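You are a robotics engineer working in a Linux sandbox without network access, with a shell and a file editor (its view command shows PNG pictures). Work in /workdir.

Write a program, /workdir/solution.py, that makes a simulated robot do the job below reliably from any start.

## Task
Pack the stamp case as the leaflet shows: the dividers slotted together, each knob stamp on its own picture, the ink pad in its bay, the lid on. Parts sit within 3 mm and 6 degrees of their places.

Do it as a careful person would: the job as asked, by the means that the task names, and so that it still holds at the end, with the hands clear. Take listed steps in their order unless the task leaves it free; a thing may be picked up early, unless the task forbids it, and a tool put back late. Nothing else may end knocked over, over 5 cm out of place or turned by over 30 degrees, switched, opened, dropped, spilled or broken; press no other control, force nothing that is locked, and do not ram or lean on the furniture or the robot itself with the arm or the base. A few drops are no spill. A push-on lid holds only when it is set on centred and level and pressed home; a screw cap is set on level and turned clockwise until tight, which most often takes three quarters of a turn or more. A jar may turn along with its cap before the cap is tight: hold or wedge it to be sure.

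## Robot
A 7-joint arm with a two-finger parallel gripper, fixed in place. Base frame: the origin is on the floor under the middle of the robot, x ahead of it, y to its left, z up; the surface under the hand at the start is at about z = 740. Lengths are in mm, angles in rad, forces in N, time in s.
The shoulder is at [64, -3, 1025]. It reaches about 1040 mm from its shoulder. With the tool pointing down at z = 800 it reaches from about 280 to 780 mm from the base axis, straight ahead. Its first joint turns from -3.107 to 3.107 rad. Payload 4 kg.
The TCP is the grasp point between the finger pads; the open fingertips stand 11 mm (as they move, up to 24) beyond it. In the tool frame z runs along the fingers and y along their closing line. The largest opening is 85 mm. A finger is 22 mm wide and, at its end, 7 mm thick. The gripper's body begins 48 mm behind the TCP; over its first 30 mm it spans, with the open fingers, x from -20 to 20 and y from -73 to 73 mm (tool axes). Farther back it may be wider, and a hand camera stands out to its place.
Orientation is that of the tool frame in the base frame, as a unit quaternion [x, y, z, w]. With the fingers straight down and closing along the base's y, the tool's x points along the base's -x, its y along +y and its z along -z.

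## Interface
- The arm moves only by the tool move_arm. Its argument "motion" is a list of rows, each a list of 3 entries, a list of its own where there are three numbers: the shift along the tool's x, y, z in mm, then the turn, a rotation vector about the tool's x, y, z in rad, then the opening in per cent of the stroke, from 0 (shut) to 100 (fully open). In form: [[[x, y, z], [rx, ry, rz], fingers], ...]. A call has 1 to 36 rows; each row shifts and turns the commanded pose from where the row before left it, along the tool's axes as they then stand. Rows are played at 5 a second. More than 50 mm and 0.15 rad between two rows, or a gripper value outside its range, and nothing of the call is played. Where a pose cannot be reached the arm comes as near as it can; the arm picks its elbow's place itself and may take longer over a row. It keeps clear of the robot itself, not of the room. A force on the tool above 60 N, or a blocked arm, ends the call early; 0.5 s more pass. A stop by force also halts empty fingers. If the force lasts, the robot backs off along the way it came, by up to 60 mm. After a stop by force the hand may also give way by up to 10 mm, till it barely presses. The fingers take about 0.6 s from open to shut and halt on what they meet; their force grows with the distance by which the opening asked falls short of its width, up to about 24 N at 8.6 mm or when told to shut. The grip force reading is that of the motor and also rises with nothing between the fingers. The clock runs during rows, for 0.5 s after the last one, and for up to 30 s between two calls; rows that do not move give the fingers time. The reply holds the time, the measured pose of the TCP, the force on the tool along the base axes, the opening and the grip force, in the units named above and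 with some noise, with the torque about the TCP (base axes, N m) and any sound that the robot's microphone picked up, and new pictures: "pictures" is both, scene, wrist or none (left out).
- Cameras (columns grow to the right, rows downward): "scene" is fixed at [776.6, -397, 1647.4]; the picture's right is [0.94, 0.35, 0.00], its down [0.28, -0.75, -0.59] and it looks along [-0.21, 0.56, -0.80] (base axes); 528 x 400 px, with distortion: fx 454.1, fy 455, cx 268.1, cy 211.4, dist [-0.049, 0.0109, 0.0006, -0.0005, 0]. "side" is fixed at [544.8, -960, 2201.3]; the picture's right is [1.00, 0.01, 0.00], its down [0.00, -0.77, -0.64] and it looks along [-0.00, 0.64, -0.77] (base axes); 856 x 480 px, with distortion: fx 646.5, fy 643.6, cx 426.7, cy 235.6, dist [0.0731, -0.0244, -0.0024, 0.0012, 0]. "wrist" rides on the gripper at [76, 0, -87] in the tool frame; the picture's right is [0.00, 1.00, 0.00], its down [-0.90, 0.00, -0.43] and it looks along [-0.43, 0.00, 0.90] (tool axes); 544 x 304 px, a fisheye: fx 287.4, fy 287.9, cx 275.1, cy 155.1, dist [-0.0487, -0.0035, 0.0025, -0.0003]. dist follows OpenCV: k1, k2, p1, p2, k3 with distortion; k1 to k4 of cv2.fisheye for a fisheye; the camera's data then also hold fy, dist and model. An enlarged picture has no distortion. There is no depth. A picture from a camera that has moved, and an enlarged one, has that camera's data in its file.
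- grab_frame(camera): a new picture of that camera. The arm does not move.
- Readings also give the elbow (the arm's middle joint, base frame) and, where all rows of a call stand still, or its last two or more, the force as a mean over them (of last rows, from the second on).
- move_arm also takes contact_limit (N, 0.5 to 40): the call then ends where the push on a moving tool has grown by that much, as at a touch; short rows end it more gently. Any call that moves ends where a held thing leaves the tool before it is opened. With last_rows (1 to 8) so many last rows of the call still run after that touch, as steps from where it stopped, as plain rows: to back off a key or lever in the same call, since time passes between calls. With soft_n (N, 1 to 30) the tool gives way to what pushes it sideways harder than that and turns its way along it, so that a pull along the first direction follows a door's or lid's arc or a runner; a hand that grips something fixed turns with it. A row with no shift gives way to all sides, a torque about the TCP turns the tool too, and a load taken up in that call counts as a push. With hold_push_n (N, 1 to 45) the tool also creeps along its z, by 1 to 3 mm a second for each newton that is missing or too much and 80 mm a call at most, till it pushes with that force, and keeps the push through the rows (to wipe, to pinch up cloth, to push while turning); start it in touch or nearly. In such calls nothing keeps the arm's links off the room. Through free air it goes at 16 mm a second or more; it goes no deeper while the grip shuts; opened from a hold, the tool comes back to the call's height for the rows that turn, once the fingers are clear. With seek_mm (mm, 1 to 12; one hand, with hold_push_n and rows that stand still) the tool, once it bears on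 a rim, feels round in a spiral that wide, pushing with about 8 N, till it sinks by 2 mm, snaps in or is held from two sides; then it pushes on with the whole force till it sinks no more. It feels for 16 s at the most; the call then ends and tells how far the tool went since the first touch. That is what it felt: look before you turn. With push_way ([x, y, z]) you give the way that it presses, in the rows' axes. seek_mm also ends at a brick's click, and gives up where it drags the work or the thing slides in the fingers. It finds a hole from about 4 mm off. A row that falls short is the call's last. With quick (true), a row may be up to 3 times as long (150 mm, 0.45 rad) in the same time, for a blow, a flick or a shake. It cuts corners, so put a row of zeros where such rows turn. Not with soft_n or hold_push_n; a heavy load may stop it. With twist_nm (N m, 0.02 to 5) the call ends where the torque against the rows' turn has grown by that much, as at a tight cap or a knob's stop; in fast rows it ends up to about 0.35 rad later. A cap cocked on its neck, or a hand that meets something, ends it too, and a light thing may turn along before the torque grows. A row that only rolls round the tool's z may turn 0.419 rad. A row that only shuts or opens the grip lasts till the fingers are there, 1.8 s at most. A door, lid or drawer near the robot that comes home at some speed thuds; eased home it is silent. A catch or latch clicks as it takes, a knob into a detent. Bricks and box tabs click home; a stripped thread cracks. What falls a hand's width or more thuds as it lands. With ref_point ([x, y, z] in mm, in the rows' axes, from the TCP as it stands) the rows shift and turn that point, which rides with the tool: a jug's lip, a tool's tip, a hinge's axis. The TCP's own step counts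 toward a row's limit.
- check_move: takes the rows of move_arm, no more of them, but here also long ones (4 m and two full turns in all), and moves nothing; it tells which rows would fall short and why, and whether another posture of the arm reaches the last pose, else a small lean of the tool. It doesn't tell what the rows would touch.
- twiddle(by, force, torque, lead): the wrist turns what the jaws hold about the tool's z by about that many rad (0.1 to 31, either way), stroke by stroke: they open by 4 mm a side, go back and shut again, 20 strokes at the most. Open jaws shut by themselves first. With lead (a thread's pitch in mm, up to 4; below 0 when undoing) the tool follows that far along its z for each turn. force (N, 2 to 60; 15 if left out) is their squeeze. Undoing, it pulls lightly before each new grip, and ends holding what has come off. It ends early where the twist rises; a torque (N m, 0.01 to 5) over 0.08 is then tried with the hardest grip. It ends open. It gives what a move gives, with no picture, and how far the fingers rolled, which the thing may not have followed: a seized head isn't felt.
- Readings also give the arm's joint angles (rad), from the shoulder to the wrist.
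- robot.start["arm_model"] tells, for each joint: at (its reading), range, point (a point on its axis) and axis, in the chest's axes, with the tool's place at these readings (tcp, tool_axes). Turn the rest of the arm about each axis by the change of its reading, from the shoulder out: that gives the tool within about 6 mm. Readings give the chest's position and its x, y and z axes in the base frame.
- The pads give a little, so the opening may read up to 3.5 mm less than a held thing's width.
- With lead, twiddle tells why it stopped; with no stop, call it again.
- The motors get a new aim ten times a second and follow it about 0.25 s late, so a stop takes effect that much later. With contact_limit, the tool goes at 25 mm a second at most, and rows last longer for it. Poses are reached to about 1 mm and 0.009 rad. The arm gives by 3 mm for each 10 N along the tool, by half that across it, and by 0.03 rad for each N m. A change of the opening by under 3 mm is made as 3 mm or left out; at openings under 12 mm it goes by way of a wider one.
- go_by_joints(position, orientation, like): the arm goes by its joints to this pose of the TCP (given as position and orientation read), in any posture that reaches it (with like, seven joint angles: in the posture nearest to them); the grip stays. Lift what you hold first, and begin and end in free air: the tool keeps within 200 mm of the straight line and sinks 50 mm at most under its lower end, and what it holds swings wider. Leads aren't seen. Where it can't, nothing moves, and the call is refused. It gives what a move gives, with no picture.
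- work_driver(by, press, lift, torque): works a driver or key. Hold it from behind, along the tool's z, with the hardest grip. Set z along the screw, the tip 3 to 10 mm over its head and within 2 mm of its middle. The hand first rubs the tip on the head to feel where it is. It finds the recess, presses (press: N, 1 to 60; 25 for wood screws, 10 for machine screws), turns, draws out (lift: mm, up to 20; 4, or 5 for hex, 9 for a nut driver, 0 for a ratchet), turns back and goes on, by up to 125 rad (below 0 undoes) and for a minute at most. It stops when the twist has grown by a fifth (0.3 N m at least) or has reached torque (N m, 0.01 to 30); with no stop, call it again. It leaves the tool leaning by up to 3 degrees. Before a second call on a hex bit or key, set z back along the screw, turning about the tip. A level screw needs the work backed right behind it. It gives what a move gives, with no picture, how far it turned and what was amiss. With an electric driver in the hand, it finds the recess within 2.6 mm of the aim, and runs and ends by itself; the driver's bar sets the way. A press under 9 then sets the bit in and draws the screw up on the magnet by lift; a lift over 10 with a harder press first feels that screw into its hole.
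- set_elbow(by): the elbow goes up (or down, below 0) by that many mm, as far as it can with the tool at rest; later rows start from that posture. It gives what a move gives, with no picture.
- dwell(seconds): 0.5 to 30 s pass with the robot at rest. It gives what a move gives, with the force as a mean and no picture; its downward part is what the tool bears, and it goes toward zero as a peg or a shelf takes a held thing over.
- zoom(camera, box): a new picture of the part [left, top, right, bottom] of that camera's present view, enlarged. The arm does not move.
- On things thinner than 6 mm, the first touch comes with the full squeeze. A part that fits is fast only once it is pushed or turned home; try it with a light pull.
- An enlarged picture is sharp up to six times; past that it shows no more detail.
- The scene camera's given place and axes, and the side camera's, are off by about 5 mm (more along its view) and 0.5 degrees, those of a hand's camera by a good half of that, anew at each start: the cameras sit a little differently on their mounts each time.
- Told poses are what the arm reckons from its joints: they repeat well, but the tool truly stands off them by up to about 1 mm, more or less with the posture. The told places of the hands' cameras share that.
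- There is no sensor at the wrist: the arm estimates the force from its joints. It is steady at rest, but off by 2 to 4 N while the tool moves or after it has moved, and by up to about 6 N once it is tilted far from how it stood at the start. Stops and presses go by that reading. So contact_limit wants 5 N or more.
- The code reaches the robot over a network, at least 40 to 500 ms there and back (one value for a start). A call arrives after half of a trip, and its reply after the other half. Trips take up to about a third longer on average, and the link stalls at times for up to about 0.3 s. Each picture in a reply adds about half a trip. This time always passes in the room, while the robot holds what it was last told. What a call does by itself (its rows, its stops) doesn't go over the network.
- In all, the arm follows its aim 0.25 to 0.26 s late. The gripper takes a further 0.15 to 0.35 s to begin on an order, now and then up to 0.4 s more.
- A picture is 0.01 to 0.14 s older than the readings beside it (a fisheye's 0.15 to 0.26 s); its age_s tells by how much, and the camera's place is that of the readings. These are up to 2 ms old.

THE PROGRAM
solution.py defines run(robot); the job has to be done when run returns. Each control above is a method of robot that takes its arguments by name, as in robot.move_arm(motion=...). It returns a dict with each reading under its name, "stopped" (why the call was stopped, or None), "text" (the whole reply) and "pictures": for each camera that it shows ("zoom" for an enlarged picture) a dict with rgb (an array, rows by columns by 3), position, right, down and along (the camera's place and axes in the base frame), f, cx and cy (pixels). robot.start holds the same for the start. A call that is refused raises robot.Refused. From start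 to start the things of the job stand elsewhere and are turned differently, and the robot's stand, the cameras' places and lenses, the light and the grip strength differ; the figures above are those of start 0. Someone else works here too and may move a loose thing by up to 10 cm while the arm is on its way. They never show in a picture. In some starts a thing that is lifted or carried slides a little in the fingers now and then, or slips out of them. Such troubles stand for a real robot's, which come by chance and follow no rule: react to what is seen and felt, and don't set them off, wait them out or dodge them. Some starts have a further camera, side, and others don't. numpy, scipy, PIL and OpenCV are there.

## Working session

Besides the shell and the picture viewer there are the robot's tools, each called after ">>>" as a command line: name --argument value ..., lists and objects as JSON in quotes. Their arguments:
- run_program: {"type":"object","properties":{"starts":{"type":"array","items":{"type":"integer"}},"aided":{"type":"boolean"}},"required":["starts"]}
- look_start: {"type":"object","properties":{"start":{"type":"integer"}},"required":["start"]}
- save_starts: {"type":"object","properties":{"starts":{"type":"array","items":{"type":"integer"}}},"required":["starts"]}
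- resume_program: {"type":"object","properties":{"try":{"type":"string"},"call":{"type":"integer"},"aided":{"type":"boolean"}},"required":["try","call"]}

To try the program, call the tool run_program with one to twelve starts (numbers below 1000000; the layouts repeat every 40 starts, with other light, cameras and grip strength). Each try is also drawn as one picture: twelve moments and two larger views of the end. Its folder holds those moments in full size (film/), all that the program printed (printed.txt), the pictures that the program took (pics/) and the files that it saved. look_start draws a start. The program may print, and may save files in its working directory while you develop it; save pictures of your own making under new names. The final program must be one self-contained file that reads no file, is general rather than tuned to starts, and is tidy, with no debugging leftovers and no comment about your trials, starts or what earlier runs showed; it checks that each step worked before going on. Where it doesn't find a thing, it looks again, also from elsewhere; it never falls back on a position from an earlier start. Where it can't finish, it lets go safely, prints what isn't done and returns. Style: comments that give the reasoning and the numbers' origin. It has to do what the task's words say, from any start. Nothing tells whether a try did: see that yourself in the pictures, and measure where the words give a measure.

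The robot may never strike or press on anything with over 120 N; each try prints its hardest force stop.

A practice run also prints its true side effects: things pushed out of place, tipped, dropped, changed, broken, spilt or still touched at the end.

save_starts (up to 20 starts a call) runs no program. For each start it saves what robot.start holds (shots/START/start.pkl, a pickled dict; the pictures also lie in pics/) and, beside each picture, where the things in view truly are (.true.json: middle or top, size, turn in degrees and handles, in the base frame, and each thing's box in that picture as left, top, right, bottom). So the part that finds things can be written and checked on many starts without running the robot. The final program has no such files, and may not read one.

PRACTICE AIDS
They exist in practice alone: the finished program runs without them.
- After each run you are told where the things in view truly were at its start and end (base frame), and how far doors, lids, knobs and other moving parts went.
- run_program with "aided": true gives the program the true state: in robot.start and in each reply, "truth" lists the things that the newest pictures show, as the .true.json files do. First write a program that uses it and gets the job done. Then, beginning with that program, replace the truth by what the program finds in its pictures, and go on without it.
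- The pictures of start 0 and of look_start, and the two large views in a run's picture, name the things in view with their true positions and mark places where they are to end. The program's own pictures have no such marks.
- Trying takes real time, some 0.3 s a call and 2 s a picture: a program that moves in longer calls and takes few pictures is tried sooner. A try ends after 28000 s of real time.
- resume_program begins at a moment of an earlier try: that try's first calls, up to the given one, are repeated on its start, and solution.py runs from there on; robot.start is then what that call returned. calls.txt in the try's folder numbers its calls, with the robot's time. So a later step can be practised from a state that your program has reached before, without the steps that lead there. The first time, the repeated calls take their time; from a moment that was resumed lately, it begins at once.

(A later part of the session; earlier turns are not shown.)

>>> run_program --starts '[103,104,105,107,108,112,117,118,119,125,127,139]'

```text
start 103: the program ran to its end; ended at 1231 s after 627 calls; force stops 0; side effects: none; picture: runs/038_start103/film.png
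truly, at the start (base frame, mm): stamp case middle [569.0, 308.0, 762.0], turned -45.0 degrees; long divider middle [692.0, 20.0, 764.0], turned -45.0 degrees; long divider middle [715.0, 43.0, 764.0], turned -45.0 degrees; short divider middle [622.0, -50.0, 764.0], turned -45.0 degrees; short divider middle [645.0, -27.0, 764.0], turned -45.0 degrees; short divider middle [668.0, -4.0, 764.0], turned -45.0 degrees; sun knob stamp middle [301.0, 259.0, 772.0], turned 132.0 degrees; cloud knob stamp middle [462.0, 238.0, 772.0], turned 68.0 degrees; raindrop knob stamp middle [269.0, 380.0, 772.0], turned 166.0 degrees; lightning knob stamp middle [284.0, 474.0, 772.0], turned -108.0 degrees; clover knob stamp middle [395.0, 496.0, 772.0], turned -23.0 degrees; apple knob stamp middle [379.0, 280.0, 772.0], turned 82.0 degrees; spruce knob stamp middle [497.0, 511.0, 772.0], turned -109.0 degrees; blossom knob stamp middle [344.0, 547.0, 772.0], turned -51.0 degrees; note knob stamp middle [291.0, 654.0, 770.0], turned -23.0 degrees; diamond knob stamp middle [433.0, 578.0, 772.0], turned -167.0 degrees
truly, at the end (base frame, mm): stamp case middle [569.0, 309.0, 762.0], turned -45.0 degrees; long divider middle [534.0, 312.0, 765.0], turned -45.0 degrees; long divider middle [566.0, 344.0, 765.0], turned -45.0 degrees; short divider middle [582.0, 296.0, 765.0], turned -135.0 degrees; short divider middle [551.0, 328.0, 765.0], turned -135.0 degrees; short divider middle [518.0, 361.0, 765.0], turned -135.0 degrees; sun knob stamp middle [535.0, 409.0, 777.0], turned -45.0 degrees; cloud knob stamp middle [567.0, 377.0, 777.0], turned -46.0 degrees; raindrop knob stamp middle [599.0, 345.0, 777.0], turned -45.0 degrees; lightning knob stamp middle [632.0, 312.0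, 777.0], turned -44.0 degrees; clover knob stamp middle [502.0, 377.0, 777.0], turned -46.0 degrees; apple knob stamp middle [534.0, 345.0, 777.0], turned -45.0 degrees; spruce knob stamp middle [567.0, 312.0, 777.0], turned -45.0 degrees; blossom knob stamp middle [600.0, 279.0, 777.0], turned 100.0 degrees; note knob stamp middle [470.0, 344.0, 777.0], turned -47.0 degrees; diamond knob stamp middle [502.0, 311.0, 777.0], turned -46.0 degrees
The case is packed.

start 104: the program ran to its end; ended at 1146 s after 603 calls; force stops 0; side effects: none; picture: runs/038_start104/film.png
truly, at the start (base frame, mm): stamp case middle [558.0, 318.0, 762.0], turned -44.0 degrees; long divider middle [685.0, 32.0, 764.0], turned -44.0 degrees; long divider middle [708.0, 56.0, 764.0], turned -44.0 degrees; short divider middle [616.0, -39.0, 764.0], turned -44.0 degrees; short divider middle [639.0, -15.0, 764.0], turned -44.0 degrees; short divider middle [662.0, 8.0, 764.0], turned -44.0 degrees; sun knob stamp middle [285.0, 286.0, 772.0], turned -78.0 degrees; cloud knob stamp middle [400.0, 303.0, 772.0], turned -121.0 degrees; raindrop knob stamp middle [225.0, 445.0, 772.0], turned -60.0 degrees; lightning knob stamp middle [359.0, 663.0, 772.0], turned -162.0 degrees; clover knob stamp middle [370.0, 515.0, 772.0], turned 49.0 degrees; apple knob stamp middle [340.0, 388.0, 772.0], turned -101.0 degrees; spruce knob stamp middle [463.0, 553.0, 772.0], turned 114.0 degrees; blossom knob stamp middle [329.0, 553.0, 772.0], turned -50.0 degrees; note knob stamp middle [201.0, 584.0, 770.0], turned -109.0 degrees; diamond knob stamp middle [311.0, 456.0, 772.0], turned -44.0 degrees
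truly, at the end (base frame, mm): stamp case middle [557.0, 318.0, 762.0], turned -44.0 degrees; long divider middle [522.0, 320.0, 765.0], turned -44.0 degrees; long divider middle [554.0, 353.0, 765.0], turned -44.0 degrees; short divider middle [571.0, 305.0, 765.0], turned -134.0 degrees; short divider middle [538.0, 337.0, 765.0], turned -134.0 degrees; short divider middle [505.0, 369.0, 765.0], turned -134.0 degrees; sun knob stamp middle [521.0, 419.0, 777.0], turned 136.0 degrees; cloud knob stamp middle [553.0, 386.0, 777.0], turned -45.0 degrees; raindrop knob stamp middle [587.0, 354.0, 777.0], turned -45.0 degrees; lightning knob stamp middle [619.0, 322.0, 777.0], turned -44.0 degrees; clover knob stamp middle [488.0, 385.0, 777.0], turned -44.0 degrees; apple knob stamp middle [522.0, 353.0, 777.0], turned -44.0 degrees; spruce knob stamp middle [555.0, 321.0, 777.0], turned -44.0 degrees; blossom knob stamp middle [588.0, 288.0, 777.0], turned 99.0 degrees; note knob stamp middle [457.0, 352.0, 777.0], turned -43.0 degrees; diamond knob stamp middle [489.0, 320.0, 777.0], turned -44.0 degrees
The case is packed.

start 105: the program ran to its end; ended at 1225 s after 717 calls; force stops 0; side effects: none; picture: runs/038_start105/film.png
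truly, at the start (base frame, mm): stamp case middle [542.0, 342.0, 762.0], turned -45.0 degrees; long divider middle [663.0, 53.0, 764.0], turned -45.0 degrees; long divider middle [686.0, 76.0, 764.0], turned -45.0 degrees; short divider middle [592.0, -16.0, 764.0], turned -45.0 degrees; short divider middle [616.0, 7.0, 764.0], turned -45.0 degrees; short divider middle [639.0, 30.0, 764.0], turned -45.0 degrees; sun knob stamp middle [193.0, 366.0, 772.0], turned -160.0 degrees; cloud knob stamp middle [440.0, 555.0, 772.0], turned -149.0 degrees; raindrop knob stamp middle [260.0, 539.0, 772.0], turned -60.0 degrees; lightning knob stamp middle [385.0, 646.0, 772.0], turned 18.0 degrees; clover knob stamp middle [365.0, 435.0, 772.0], turned 126.0 degrees; apple knob stamp middle [374.0, 344.0, 772.0], turned -144.0 degrees; spruce knob stamp middle [245.0, 412.0, 772.0], turned 137.0 degrees; blossom knob stamp middle [416.0, 470.0, 772.0], turned 45.0 degrees; note knob stamp middle [306.0, 728.0, 770.0], turned 96.0 degrees; diamond knob stamp middle [306.0, 377.0, 772.0], turned -67.0 degrees
truly, at the end (base frame, mm): stamp case middle [543.0, 344.0, 762.0], turned -46.0 degrees; long divider middle [508.0, 347.0, 765.0], turned -45.0 degrees; long divider middle [540.0, 379.0, 765.0], turned -45.0 degrees; short divider middle [556.0, 331.0, 765.0], turned -135.0 degrees; short divider middle [524.0, 364.0, 765.0], turned -135.0 degrees; short divider middle [492.0, 396.0, 765.0], turned -135.0 degrees; sun knob stamp middle [509.0, 445.0, 777.0], turned -45.0 degrees; cloud knob stamp middle [540.0, 412.0, 777.0], turned -44.0 degrees; raindrop knob stamp middle [573.0, 379.0, 777.0], turned -45.0 degrees; lightning knob stamp middle [605.0, 346.0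, 777.0], turned -46.0 degrees; clover knob stamp middle [476.0, 413.0, 777.0], turned -42.0 degrees; apple knob stamp middle [508.0, 380.0, 777.0], turned -46.0 degrees; spruce knob stamp middle [540.0, 348.0, 777.0], turned -45.0 degrees; blossom knob stamp middle [572.0, 314.0, 777.0], turned 171.0 degrees; note knob stamp middle [443.0, 380.0, 777.0], turned -44.0 degrees; diamond knob stamp middle [476.0, 348.0, 777.0], turned -45.0 degrees
Trouble with the clover stamp: it is no longer where it was.
Trouble with the note stamp: it slipped out of the fingers.
The case is packed.

start 107: the program ran to its end; ended at 1082 s after 605 calls; force stops 0; side effects: none; picture: runs/038_start107/film.png
truly, at the start (base frame, mm): stamp case middle [499.0, 378.0, 762.0], turned -45.0 degrees; long divider middle [621.0, 91.0, 764.0], turned -45.0 degrees; long divider middle [644.0, 114.0, 764.0], turned -45.0 degrees; short divider middle [551.0, 21.0, 764.0], turned -45.0 degrees; short divider middle [574.0, 44.0, 764.0], turned -45.0 degrees; short divider middle [598.0, 67.0, 764.0], turned -45.0 degrees; sun knob stamp middle [265.0, 723.0, 772.0], turned -62.0 degrees; cloud knob stamp middle [298.0, 384.0, 772.0], turned -171.0 degrees; raindrop knob stamp middle [356.0, 513.0, 772.0], turned 132.0 degrees; lightning knob stamp middle [152.0, 504.0, 772.0], turned -80.0 degrees; clover knob stamp middle [366.0, 643.0, 772.0], turned -49.0 degrees; apple knob stamp middle [322.0, 462.0, 772.0], turned -35.0 degrees; spruce knob stamp middle [238.0, 482.0, 772.0], turned 137.0 degrees; blossom knob stamp middle [274.0, 617.0, 772.0], turned -51.0 degrees; note knob stamp middle [163.0, 367.0, 770.0], turned 0.0 degrees; diamond knob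 stamp middle [189.0, 607.0, 772.0], turned 11.0 degrees
truly, at the end (base frame, mm): stamp case middle [499.0, 380.0, 762.0], turned -45.0 degrees; long divider middle [464.0, 383.0, 765.0], turned -45.0 degrees; long divider middle [497.0, 415.0, 765.0], turned -45.0 degrees; short divider middle [513.0, 366.0, 765.0], turned -135.0 degrees; short divider middle [480.0, 399.0, 765.0], turned -135.0 degrees; short divider middle [448.0, 431.0, 765.0], turned -135.0 degrees; sun knob stamp middle [465.0, 480.0, 777.0], turned -45.0 degrees; cloud knob stamp middle [496.0, 448.0, 777.0], turned -45.0 degrees; raindrop knob stamp middle [529.0, 415.0, 777.0], turned -45.0 degrees; lightning knob stamp middle [562.0, 383.0, 777.0], turned -45.0 degrees; clover knob stamp middle [431.0, 447.0, 777.0], turned -45.0 degrees; apple knob stamp middle [463.0, 414.0, 777.0], turned -45.0 degrees; spruce knob stamp middle [496.0, 383.0, 777.0], turned -45.0 degrees; blossom knob stamp middle [529.0, 350.0, 777.0], turned 99.0 degrees; note knob stamp middle [399.0, 415.0, 777.0], turned -45.0 degrees; diamond knob stamp middle [430.0, 383.0, 777.0], turned -44.0 degrees
The case is packed.

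start 108: the program ran to its end; ended at 1203 s after 606 calls; force stops 0; side effects: none; picture: runs/038_start108/film.png
truly, at the start (base frame, mm): stamp case middle [554.0, 328.0, 762.0], turned -44.0 degrees; long divider middle [679.0, 41.0, 764.0], turned -44.0 degrees; long divider middle [702.0, 65.0, 764.0], turned -44.0 degrees; short divider middle [610.0, -29.0, 764.0], turned -44.0 degrees; short divider middle [633.0, -6.0, 764.0], turned -44.0 degrees; short divider middle [656.0, 18.0, 764.0], turned -44.0 degrees; sun knob stamp middle [182.0, 435.0, 772.0], turned -120.0 degrees; cloud knob stamp middle [506.0, 186.0, 772.0], turned 17.0 degrees; raindrop knob stamp middle [245.0, 474.0, 772.0], turned 80.0 degrees; lightning knob stamp middle [325.0, 460.0, 772.0], turned -62.0 degrees; clover knob stamp middle [356.0, 673.0, 772.0], turned 111.0 degrees; apple knob stamp middle [452.0, 462.0, 772.0], turned 51.0 degrees; spruce knob stamp middle [273.0, 406.0, 772.0], turned -64.0 degrees; blossom knob stamp middle [343.0, 536.0, 772.0], turned 132.0 degrees; note knob stamp middle [240.0, 641.0, 770.0], turned 70.0 degrees; diamond knob stamp middle [413.0, 605.0, 772.0], turned -2.0 degrees
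truly, at the end (base frame, mm): stamp case middle [554.0, 330.0, 762.0], turned -45.0 degrees; long divider middle [519.0, 332.0, 765.0], turned -44.0 degrees; long divider middle [551.0, 365.0, 765.0], turned -44.0 degrees; short divider middle [568.0, 317.0, 765.0], turned -135.0 degrees; short divider middle [535.0, 349.0, 765.0], turned -134.0 degrees; short divider middle [502.0, 381.0, 765.0], turned -134.0 degrees; sun knob stamp middle [518.0, 429.0, 777.0], turned -44.0 degrees; cloud knob stamp middle [551.0, 398.0, 777.0], turned -42.0 degrees; raindrop knob stamp middle [583.0, 366.0, 777.0], turned -44.0 degrees; lightning knob stamp middle [616.0, 333.0, 777.0], turned -44.0 degrees; clover knob stamp middle [485.0, 397.0, 777.0], turned -45.0 degrees; apple knob stamp middle [518.0, 366.0, 777.0], turned -45.0 degrees; spruce knob stamp middle [552.0, 333.0, 777.0], turned -44.0 degrees; blossom knob stamp middle [583.0, 301.0, 777.0], turned -116.0 degrees; note knob stamp middle [454.0, 364.0, 777.0], turned -44.0 degrees; diamond knob stamp middle [486.0, 332.0, 777.0], turned -45.0 degrees
The case is packed.

start 112: the program ran to its end; ended at 1162 s after 591 calls; force stops 0; side effects: none; picture: runs/038_start112/film.png
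truly, at the start (base frame, mm): stamp case middle [610.0, 199.0, 762.0], turned -46.0 degrees; long divider middle [724.0, -92.0, 764.0], turned -46.0 degrees; long divider middle [748.0, -69.0, 764.0], turned -46.0 degrees; short divider middle [652.0, -160.0, 764.0], turned -46.0 degrees; short divider middle [676.0, -137.0, 764.0], turned -46.0 degrees; short divider middle [700.0, -115.0, 764.0], turned -46.0 degrees; sun knob stamp middle [180.0, 291.0, 770.0], turned 130.0 degrees; cloud knob stamp middle [363.0, 225.0, 772.0], turned -1.0 degrees; raindrop knob stamp middle [242.0, 361.0, 772.0], turned -168.0 degrees; lightning knob stamp middle [386.0, 340.0, 772.0], turned -64.0 degrees; clover knob stamp middle [475.0, 427.0, 772.0], turned 161.0 degrees; apple knob stamp middle [436.0, 288.0, 772.0], turned -37.0 degrees; spruce knob stamp middle [332.0, 288.0, 772.0], turned -66.0 degrees; blossom knob stamp middle [391.0, 444.0, 772.0], turned -52.0 degrees; note knob stamp middle [341.0, 496.0, 772.0], turned -35.0 degrees; diamond knob stamp middle [337.0, 392.0, 772.0], turned -41.0 degrees
truly, at the end (base frame, mm): stamp case middle [610.0, 201.0, 762.0], turned -47.0 degrees; long divider middle [575.0, 205.0, 765.0], turned -47.0 degrees; long divider middle [608.0, 236.0, 765.0], turned -47.0 degrees; short divider middle [623.0, 187.0, 765.0], turned -137.0 degrees; short divider middle [591.0, 221.0, 765.0], turned -137.0 degrees; short divider middle [560.0, 254.0, 765.0], turned -137.0 degrees; sun knob stamp middle [578.0, 303.0, 777.0], turned 133.0 degrees; cloud knob stamp middle [610.0, 269.0, 777.0], turned -47.0 degrees; raindrop knob stamp middle [641.0, 235.0, 777.0], turned -47.0 degrees; lightning knob stamp middle [672.0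, 202.0, 777.0], turned -47.0 degrees; clover knob stamp middle [545.0, 272.0, 777.0], turned -47.0 degrees; apple knob stamp middle [577.0, 238.0, 777.0], turned -47.0 degrees; spruce knob stamp middle [607.0, 204.0, 777.0], turned -47.0 degrees; blossom knob stamp middle [639.0, 170.0, 777.0], turned 98.0 degrees; note knob stamp middle [511.0, 240.0, 777.0], turned -47.0 degrees; diamond knob stamp middle [542.0, 205.0, 777.0], turned -47.0 degrees
The case is packed.

start 117: the program ran to its end; ended at 1008 s after 623 calls; force stops 0; side effects: none; picture: runs/038_start117/film.png
truly, at the start (base frame, mm): stamp case middle [630.0, 380.0, 762.0], turned -45.0 degrees; long divider middle [750.0, 91.0, 764.0], turned -45.0 degrees; long divider middle [774.0, 114.0, 764.0], turned -45.0 degrees; short divider middle [679.0, 21.0, 764.0], turned -45.0 degrees; short divider middle [703.0, 44.0, 764.0], turned -45.0 degrees; short divider middle [726.0, 68.0, 764.0], turned -45.0 degrees; sun knob stamp middle [210.0, 501.0, 772.0], turned 56.0 degrees; cloud knob stamp middle [446.0, 384.0, 772.0], turned -109.0 degrees; raindrop knob stamp middle [549.0, 592.0, 772.0], turned -43.0 degrees; lightning knob stamp middle [272.0, 546.0, 772.0], turned 67.0 degrees; clover knob stamp middle [410.0, 519.0, 772.0], turned 61.0 degrees; apple knob stamp middle [449.0, 666.0, 772.0], turned 14.0 degrees; spruce knob stamp middle [369.0, 414.0, 772.0], turned -83.0 degrees; blossom knob stamp middle [407.0, 620.0, 772.0], turned -51.0 degrees; note knob stamp middle [323.0, 672.0, 772.0], turned 141.0 degrees; diamond knob stamp middle [463.0, 572.0, 772.0], turned -20.0 degrees
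truly, at the end (base frame, mm): stamp case middle [631.0, 382.0, 762.0], turned -46.0 degrees; long divider middle [596.0, 385.0, 765.0], turned -46.0 degrees; long divider middle [629.0, 417.0, 765.0], turned -46.0 degrees; short divider middle [645.0, 368.0, 765.0], turned -136.0 degrees; short divider middle [612.0, 401.0, 765.0], turned -136.0 degrees; short divider middle [580.0, 434.0, 765.0], turned -136.0 degrees; sun knob stamp middle [598.0, 483.0, 777.0], turned 134.0 degrees; cloud knob stamp middle [629.0, 450.0, 777.0], turned -47.0 degrees; raindrop knob stamp middle [662.0, 416.0, 777.0], turned -46.0 degrees; lightning knob stamp middle [694.0, 384.0, 777.0], turned -46.0 degrees; clover knob stamp middle [565.0, 452.0, 777.0], turned -47.0 degrees; apple knob stamp middle [596.0, 418.0, 777.0], turned -46.0 degrees; spruce knob stamp middle [628.0, 384.0, 777.0], turned -45.0 degrees; blossom knob stamp middle [661.0, 353.0, 777.0], turned 97.0 degrees; note knob stamp middle [530.0, 418.0, 777.0], turned -46.0 degrees; diamond knob stamp middle [563.0, 386.0, 777.0], turned -47.0 degrees
Trouble with the cloud stamp: it is no longer where it was.
The case is packed.

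start 118: the program ran to its end; ended at 1245 s after 662 calls; force stops 0; side effects: none; picture: runs/038_start118/film.png
truly, at the start (base frame, mm): stamp case middle [463.0, 343.0, 762.0], turned -45.0 degrees; long divider middle [585.0, 55.0, 764.0], turned -45.0 degrees; long divider middle [609.0, 78.0, 764.0], turned -45.0 degrees; short divider middle [515.0, -15.0, 764.0], turned -45.0 degrees; short divider middle [539.0, 8.0, 764.0], turned -45.0 degrees; short divider middle [562.0, 32.0, 764.0], turned -45.0 degrees; sun knob stamp middle [224.0, 269.0, 772.0], turned -177.0 degrees; cloud knob stamp middle [287.0, 321.0, 772.0], turned 21.0 degrees; raindrop knob stamp middle [106.0, 471.0, 772.0], turned -49.0 degrees; lightning knob stamp middle [264.0, 409.0, 772.0], turned 98.0 degrees; clover knob stamp middle [275.0, 527.0, 772.0], turned 36.0 degrees; apple knob stamp middle [370.0, 555.0, 772.0], turned -68.0 degrees; spruce knob stamp middle [183.0, 425.0, 772.0], turned -64.0 degrees; blossom knob stamp middle [238.0, 582.0, 772.0], turned -51.0 degrees; note knob stamp middle [212.0, 666.0, 772.0], turned 127.0 degrees; diamond knob stamp middle [304.0, 653.0, 772.0], turned 15.0 degrees
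truly, at the end (base frame, mm): stamp case middle [462.0, 344.0, 762.0], turned -45.0 degrees; long divider middle [427.0, 347.0, 765.0], turned -45.0 degrees; long divider middle [459.0, 379.0, 765.0], turned -45.0 degrees; short divider middle [476.0, 330.0, 765.0], turned -135.0 degrees; short divider middle [443.0, 363.0, 765.0], turned -135.0 degrees; short divider middle [410.0, 395.0, 765.0], turned -134.0 degrees; sun knob stamp middle [426.0, 443.0, 777.0], turned -44.0 degrees; cloud knob stamp middle [458.0, 412.0, 777.0], turned -45.0 degrees; raindrop knob stamp middle [491.0, 379.0, 777.0], turned -45.0 degrees; lightning knob stamp middle [524.0, 346.0, 777.0], turned -44.0 degrees; clover knob stamp middle [394.0, 411.0, 777.0], turned -44.0 degrees; apple knob stamp middle [426.0, 378.0, 777.0], turned -45.0 degrees; spruce knob stamp middle [459.0, 348.0, 777.0], turned -44.0 degrees; blossom knob stamp middle [492.0, 315.0, 777.0], turned 99.0 degrees; note knob stamp middle [362.0, 378.0, 777.0], turned -44.0 degrees; diamond knob stamp middle [394.0, 346.0, 777.0], turned -45.0 degrees
Trouble with the short divider: it is no longer where it was.
The case is packed.

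start 119: the program ran to its end; ended at 1043 s after 609 calls; force stops 0; side effects: none; picture: runs/038_start119/film.png
truly, at the start (base frame, mm): stamp case middle [567.0, 302.0, 762.0], turned -45.0 degrees; long divider middle [689.0, 15.0, 764.0], turned -45.0 degrees; long divider middle [713.0, 38.0, 764.0], turned -45.0 degrees; short divider middle [619.0, -55.0, 764.0], turned -45.0 degrees; short divider middle [643.0, -32.0, 764.0], turned -45.0 degrees; short divider middle [666.0, -9.0, 764.0], turned -45.0 degrees; sun knob stamp middle [196.0, 480.0, 772.0], turned -130.0 degrees; cloud knob stamp middle [417.0, 449.0, 772.0], turned -45.0 degrees; raindrop knob stamp middle [235.0, 435.0, 772.0], turned -61.0 degrees; lightning knob stamp middle [328.0, 448.0, 772.0], turned -72.0 degrees; clover knob stamp middle [440.0, 554.0, 772.0], turned -178.0 degrees; apple knob stamp middle [392.0, 372.0, 772.0], turned 138.0 degrees; spruce knob stamp middle [286.0, 384.0, 772.0], turned -64.0 degrees; blossom knob stamp middle [362.0, 523.0, 772.0], turned -123.0 degrees; note knob stamp middle [366.0, 649.0, 772.0], turned 167.0 degrees; diamond knob stamp middle [502.0, 501.0, 772.0], turned -79.0 degrees
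truly, at the end (base frame, mm): stamp case middle [567.0, 305.0, 762.0], turned -45.0 degrees; long divider middle [532.0, 308.0, 765.0], turned -45.0 degrees; long divider middle [565.0, 340.0, 765.0], turned -45.0 degrees; short divider middle [581.0, 292.0, 765.0], turned -135.0 degrees; short divider middle [549.0, 324.0, 765.0], turned -135.0 degrees; short divider middle [516.0, 357.0, 765.0], turned -135.0 degrees; sun knob stamp middle [533.0, 406.0, 777.0], turned 180.0 degrees; cloud knob stamp middle [565.0, 373.0, 777.0], turned -45.0 degrees; raindrop knob stamp middle [597.0, 340.0, 777.0], turned -46.0 degrees; lightning knob stamp middle [631.0, 307.0, 777.0], turned -46.0 degrees; clover knob stamp middle [499.0, 372.0, 777.0], turned -45.0 degrees; apple knob stamp middle [532.0, 340.0, 777.0], turned -45.0 degrees; spruce knob stamp middle [565.0, 308.0, 777.0], turned -44.0 degrees; blossom knob stamp middle [597.0, 274.0, 777.0], turned 25.0 degrees; note knob stamp middle [467.0, 341.0, 777.0], turned -45.0 degrees; diamond knob stamp middle [499.0, 308.0, 777.0], turned -45.0 degrees
The case is packed.

start 125: the program ran to its end; ended at 1136 s after 625 calls; force stops 0; side effects: none; picture: runs/038_start125/film.png
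truly, at the start (base frame, mm): stamp case middle [673.0, -170.0, 762.0], turned -89.0 degrees; long divider middle [561.0, -462.0, 764.0], turned -89.0 degrees; long divider middle [594.0, -462.0, 764.0], turned -89.0 degrees; short divider middle [462.0, -464.0, 764.0], turned -89.0 degrees; short divider middle [495.0, -463.0, 764.0], turned -89.0 degrees; short divider middle [528.0, -463.0, 764.0], turned -89.0 degrees; sun knob stamp middle [530.0, 240.0, 772.0], turned 119.0 degrees; cloud knob stamp middle [510.0, -15.0, 772.0], turned -132.0 degrees; raindrop knob stamp middle [527.0, 155.0, 772.0], turned -105.0 degrees; lightning knob stamp middle [779.0, 5.0, 772.0], turned 73.0 degrees; clover knob stamp middle [686.0, 163.0, 772.0], turned -177.0 degrees; apple knob stamp middle [604.0, 13.0, 772.0], turned -79.0 degrees; spruce knob stamp middle [636.0, 77.0, 772.0], turned -35.0 degrees; blossom knob stamp middle [751.0, 169.0, 772.0], turned -125.0 degrees; note knob stamp middle [757.0, 245.0, 772.0], turned -74.0 degrees; diamond knob stamp middle [600.0, 200.0, 772.0], turned 131.0 degrees
truly, at the end (base frame, mm): stamp case middle [674.0, -169.0, 762.0], turned -89.0 degrees; long divider middle [651.0, -142.0, 765.0], turned -89.0 degrees; long divider middle [697.0, -141.0, 765.0], turned -89.0 degrees; short divider middle [675.0, -188.0, 765.0], turned -179.0 degrees; short divider middle [673.0, -141.0, 765.0], turned -179.0 degrees; short divider middle [673.0, -95.0, 765.0], turned -179.0 degrees; sun knob stamp middle [719.0, -71.0, 777.0], turned 135.0 degrees; cloud knob stamp middle [720.0, -118.0, 777.0], turned -89.0 degrees; raindrop knob stamp middle [720.0, -163.0, 777.0], turned -89.0 degrees; lightning knob stamp middle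 [721.0, -209.0, 777.0], turned -89.0 degrees; clover knob stamp middle [673.0, -73.0, 777.0], turned -89.0 degrees; apple knob stamp middle [674.0, -119.0, 777.0], turned -89.0 degrees; spruce knob stamp middle [674.0, -165.0, 777.0], turned -89.0 degrees; blossom knob stamp middle [676.0, -210.0, 777.0], turned 54.0 degrees; note knob stamp middle [627.0, -74.0, 777.0], turned -89.0 degrees; diamond knob stamp middle [627.0, -120.0, 777.0], turned -89.0 degrees
Trouble with the crown stamp: it is no longer where it was.
The case is packed.

start 127: the program ran to its end; ended at 1308 s after 652 calls; force stops 0; side effects: none; picture: runs/038_start127/film.png
truly, at the start (base frame, mm): stamp case middle [614.0, 325.0, 762.0], turned 127.0 degrees; long divider middle [656.0, 55.0, 764.0], turned -45.0 degrees; long divider middle [680.0, 78.0, 764.0], turned -45.0 degrees; short divider middle [586.0, -15.0, 764.0], turned -45.0 degrees; short divider middle [610.0, 8.0, 764.0], turned -45.0 degrees; short divider middle [633.0, 32.0, 764.0], turned -45.0 degrees; sun knob stamp middle [165.0, 603.0, 769.0], turned -131.0 degrees; cloud knob stamp middle [301.0, 342.0, 772.0], turned 46.0 degrees; raindrop knob stamp middle [255.0, 391.0, 772.0], turned 137.0 degrees; lightning knob stamp middle [356.0, 535.0, 772.0], turned 149.0 degrees; clover knob stamp middle [389.0, 619.0, 772.0], turned 50.0 degrees; apple knob stamp middle [479.0, 533.0, 772.0], turned 70.0 degrees; spruce knob stamp middle [400.0, 487.0, 772.0], turned -21.0 degrees; blossom knob stamp middle [279.0, 519.0, 772.0], turned -95.0 degrees; note knob stamp middle [322.0, 684.0, 772.0], turned -11.0 degrees; diamond knob stamp middle [382.0, 324.0, 772.0], turned -56.0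 degrees
truly, at the end (base frame, mm): stamp case middle [615.0, 326.0, 762.0], turned 127.0 degrees; long divider middle [650.0, 318.0, 765.0], turned -53.0 degrees; long divider middle [613.0, 290.0, 765.0], turned -53.0 degrees; short divider middle [603.0, 341.0, 765.0], turned -143.0 degrees; short divider middle [632.0, 305.0, 765.0], turned -143.0 degrees; short divider middle [660.0, 268.0, 765.0], turned -143.0 degrees; sun knob stamp middle [637.0, 221.0, 777.0], turned 128.0 degrees; cloud knob stamp middle [609.0, 258.0, 777.0], turned 127.0 degrees; raindrop knob stamp middle [581.0, 294.0, 777.0], turned 127.0 degrees; lightning knob stamp middle [553.0, 332.0, 777.0], turned 128.0 degrees; clover knob stamp middle [674.0, 249.0, 777.0], turned 128.0 degrees; apple knob stamp middle [646.0, 286.0, 777.0], turned 128.0 degrees; spruce knob stamp middle [617.0, 322.0, 777.0], turned 128.0 degrees; blossom knob stamp middle [589.0, 359.0, 777.0], turned -89.0 degrees; note knob stamp middle [710.0, 277.0, 777.0], turned 128.0 degrees; diamond knob stamp middle [682.0, 314.0, 777.0], turned 127.0 degrees
Trouble with the spruce stamp: it is no longer where it was.
The case is packed.

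start 139: the program ran to its end; ended at 1284 s after 731 calls; force stops 0; side effects: none; picture: runs/038_start139/film.png
truly, at the start (base frame, mm): stamp case middle [622.0, 271.0, 762.0], turned 44.0 degrees; long divider middle [727.0, -16.0, 764.0], turned -45.0 degrees; long divider middle [750.0, 8.0, 764.0], turned -45.0 degrees; short divider middle [657.0, -86.0, 764.0], turned -45.0 degrees; short divider middle [680.0, -62.0, 764.0], turned -45.0 degrees; short divider middle [704.0, -39.0, 764.0], turned -45.0 degrees; sun knob stamp middle [213.0, 363.0, 772.0], turned 81.0 degrees; cloud knob stamp middle [421.0, 262.0, 772.0], turned -65.0 degrees; raindrop knob stamp middle [274.0, 405.0, 772.0], turned -61.0 degrees; lightning knob stamp middle [381.0, 487.0, 772.0], turned 66.0 degrees; clover knob stamp middle [462.0, 451.0, 772.0], turned 75.0 degrees; apple knob stamp middle [470.0, 322.0, 772.0], turned -60.0 degrees; spruce knob stamp middle [325.0, 354.0, 772.0], turned -64.0 degrees; blossom knob stamp middle [532.0, 494.0, 772.0], turned 170.0 degrees; note knob stamp middle [306.0, 279.0, 772.0], turned -12.0 degrees; diamond knob stamp middle [446.0, 540.0, 772.0], turned -175.0 degrees
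truly, at the end (base frame, mm): stamp case middle [622.0, 272.0, 762.0], turned 44.0 degrees; long divider middle [618.0, 236.0, 765.0], turned -136.0 degrees; long divider middle [586.0, 270.0, 765.0], turned -136.0 degrees; short divider middle [635.0, 284.0, 765.0], turned -46.0 degrees; short divider middle [602.0, 254.0, 765.0], turned -46.0 degrees; short divider middle [569.0, 221.0, 765.0], turned -46.0 degrees; sun knob stamp middle [522.0, 239.0, 777.0], turned 43.0 degrees; cloud knob stamp middle [553.0, 270.0, 777.0], turned 44.0 degrees; raindrop knob stamp middle [587.0, 302.0, 777.0], turned 44.0 degrees; lightning knob stamp middle [620.0, 335.0, 777.0], turned 44.0 degrees; clover knob stamp middle [552.0, 205.0, 777.0], turned 43.0 degrees; apple knob stamp middle [586.0, 237.0, 777.0], turned 44.0 degrees; spruce knob stamp middle [619.0, 269.0, 777.0], turned 44.0 degrees; blossom knob stamp middle [651.0, 302.0, 777.0], turned -168.0 degrees; note knob stamp middle [584.0, 172.0, 777.0], turned 45.0 degrees; diamond knob stamp middle [618.0, 204.0, 777.0], turned -136.0 degrees
Trouble with the apple stamp: it is no longer where it was.
Trouble with the ink pad: it didn't go in.
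The case is packed.
```

```bash
cd /workdir; cp solution.py old/solution_038.py; ls runs/038_start103 runs/038_start103/film; ls runs/038_start103/pics | wc -l; ls runs/038_start103/pics | tail -30; tail -40 runs/038_start103/calls.txt | cut -c1-200
```

```text
runs/038_start103:
calls.txt
film
film.png
pics
printed.txt
solution.py

runs/038_start103/film:
00_0s.png
01_40s.png
02_77s.png
03_125s.png
04_216s.png
05_309s.png
06_388s.png
07_546s.png
08_754s.png
09_988s.png
10_1100s.png
11_1231s.png
420
647_zoom.json
647_zoom.png
648_zoom.json
648_zoom.png
650_zoom.json
650_zoom.png
651_zoom.json
651_zoom.png
653_zoom.json
653_zoom.png
654_zoom.json
654_zoom.png
656_zoom.json
656_zoom.png
657_zoom.json
657_zoom.png
659_zoom.json
659_zoom.png
661_zoom.json
661_zoom.png
662_zoom.json
662_zoom.png
664_zoom.json
664_zoom.png
670_zoom.json
670_zoom.png
678_zoom.json
678_zoom.png
680_zoom.json
680_zoom.png
588 1163.3 s move_arm
589 1163.8 s zoom
590 1164.5 s zoom
591 1166.7 s move_arm
592 1167.1 s zoom
593 1168.2 s zoom
594 1171.2 s move_arm
595 1171.6 s zoom
596 1172.7 s zoom
597 1174.9 s move_arm
598 1175.2 s zoom
599 1176.2 s zoom
600 1178.3 s move_arm
601 1178.7 s zoom
602 1179.5 s zoom
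603 1181.7 s move_arm
604 1182.1 s zoom
605 1182.9 s zoom
606 1188.5 s move_arm
607 1188.9 s zoom
608 1191.6 s move_arm
609 1192.0 s zoom
610 1192.9 s zoom
611 1198.3 s move_arm
612 1198.7 s zoom
613 1200.1 s move_arm
614 1202.0 s move_arm
615 1204.0 s move_arm
616 1206.2 s move_arm
617 1211.4 s move_arm
618 1211.9 s zoom
619 1213.2 s move_arm
620 1215.7 s move_arm
621 1220.5 s move_arm
622 1222.2 s move_arm
623 1223.7 s move_arm
624 1226.8 s move_arm
625 1227.1 s zoom
626 1230.0 s move_arm
627 1230.3 s zoom
```

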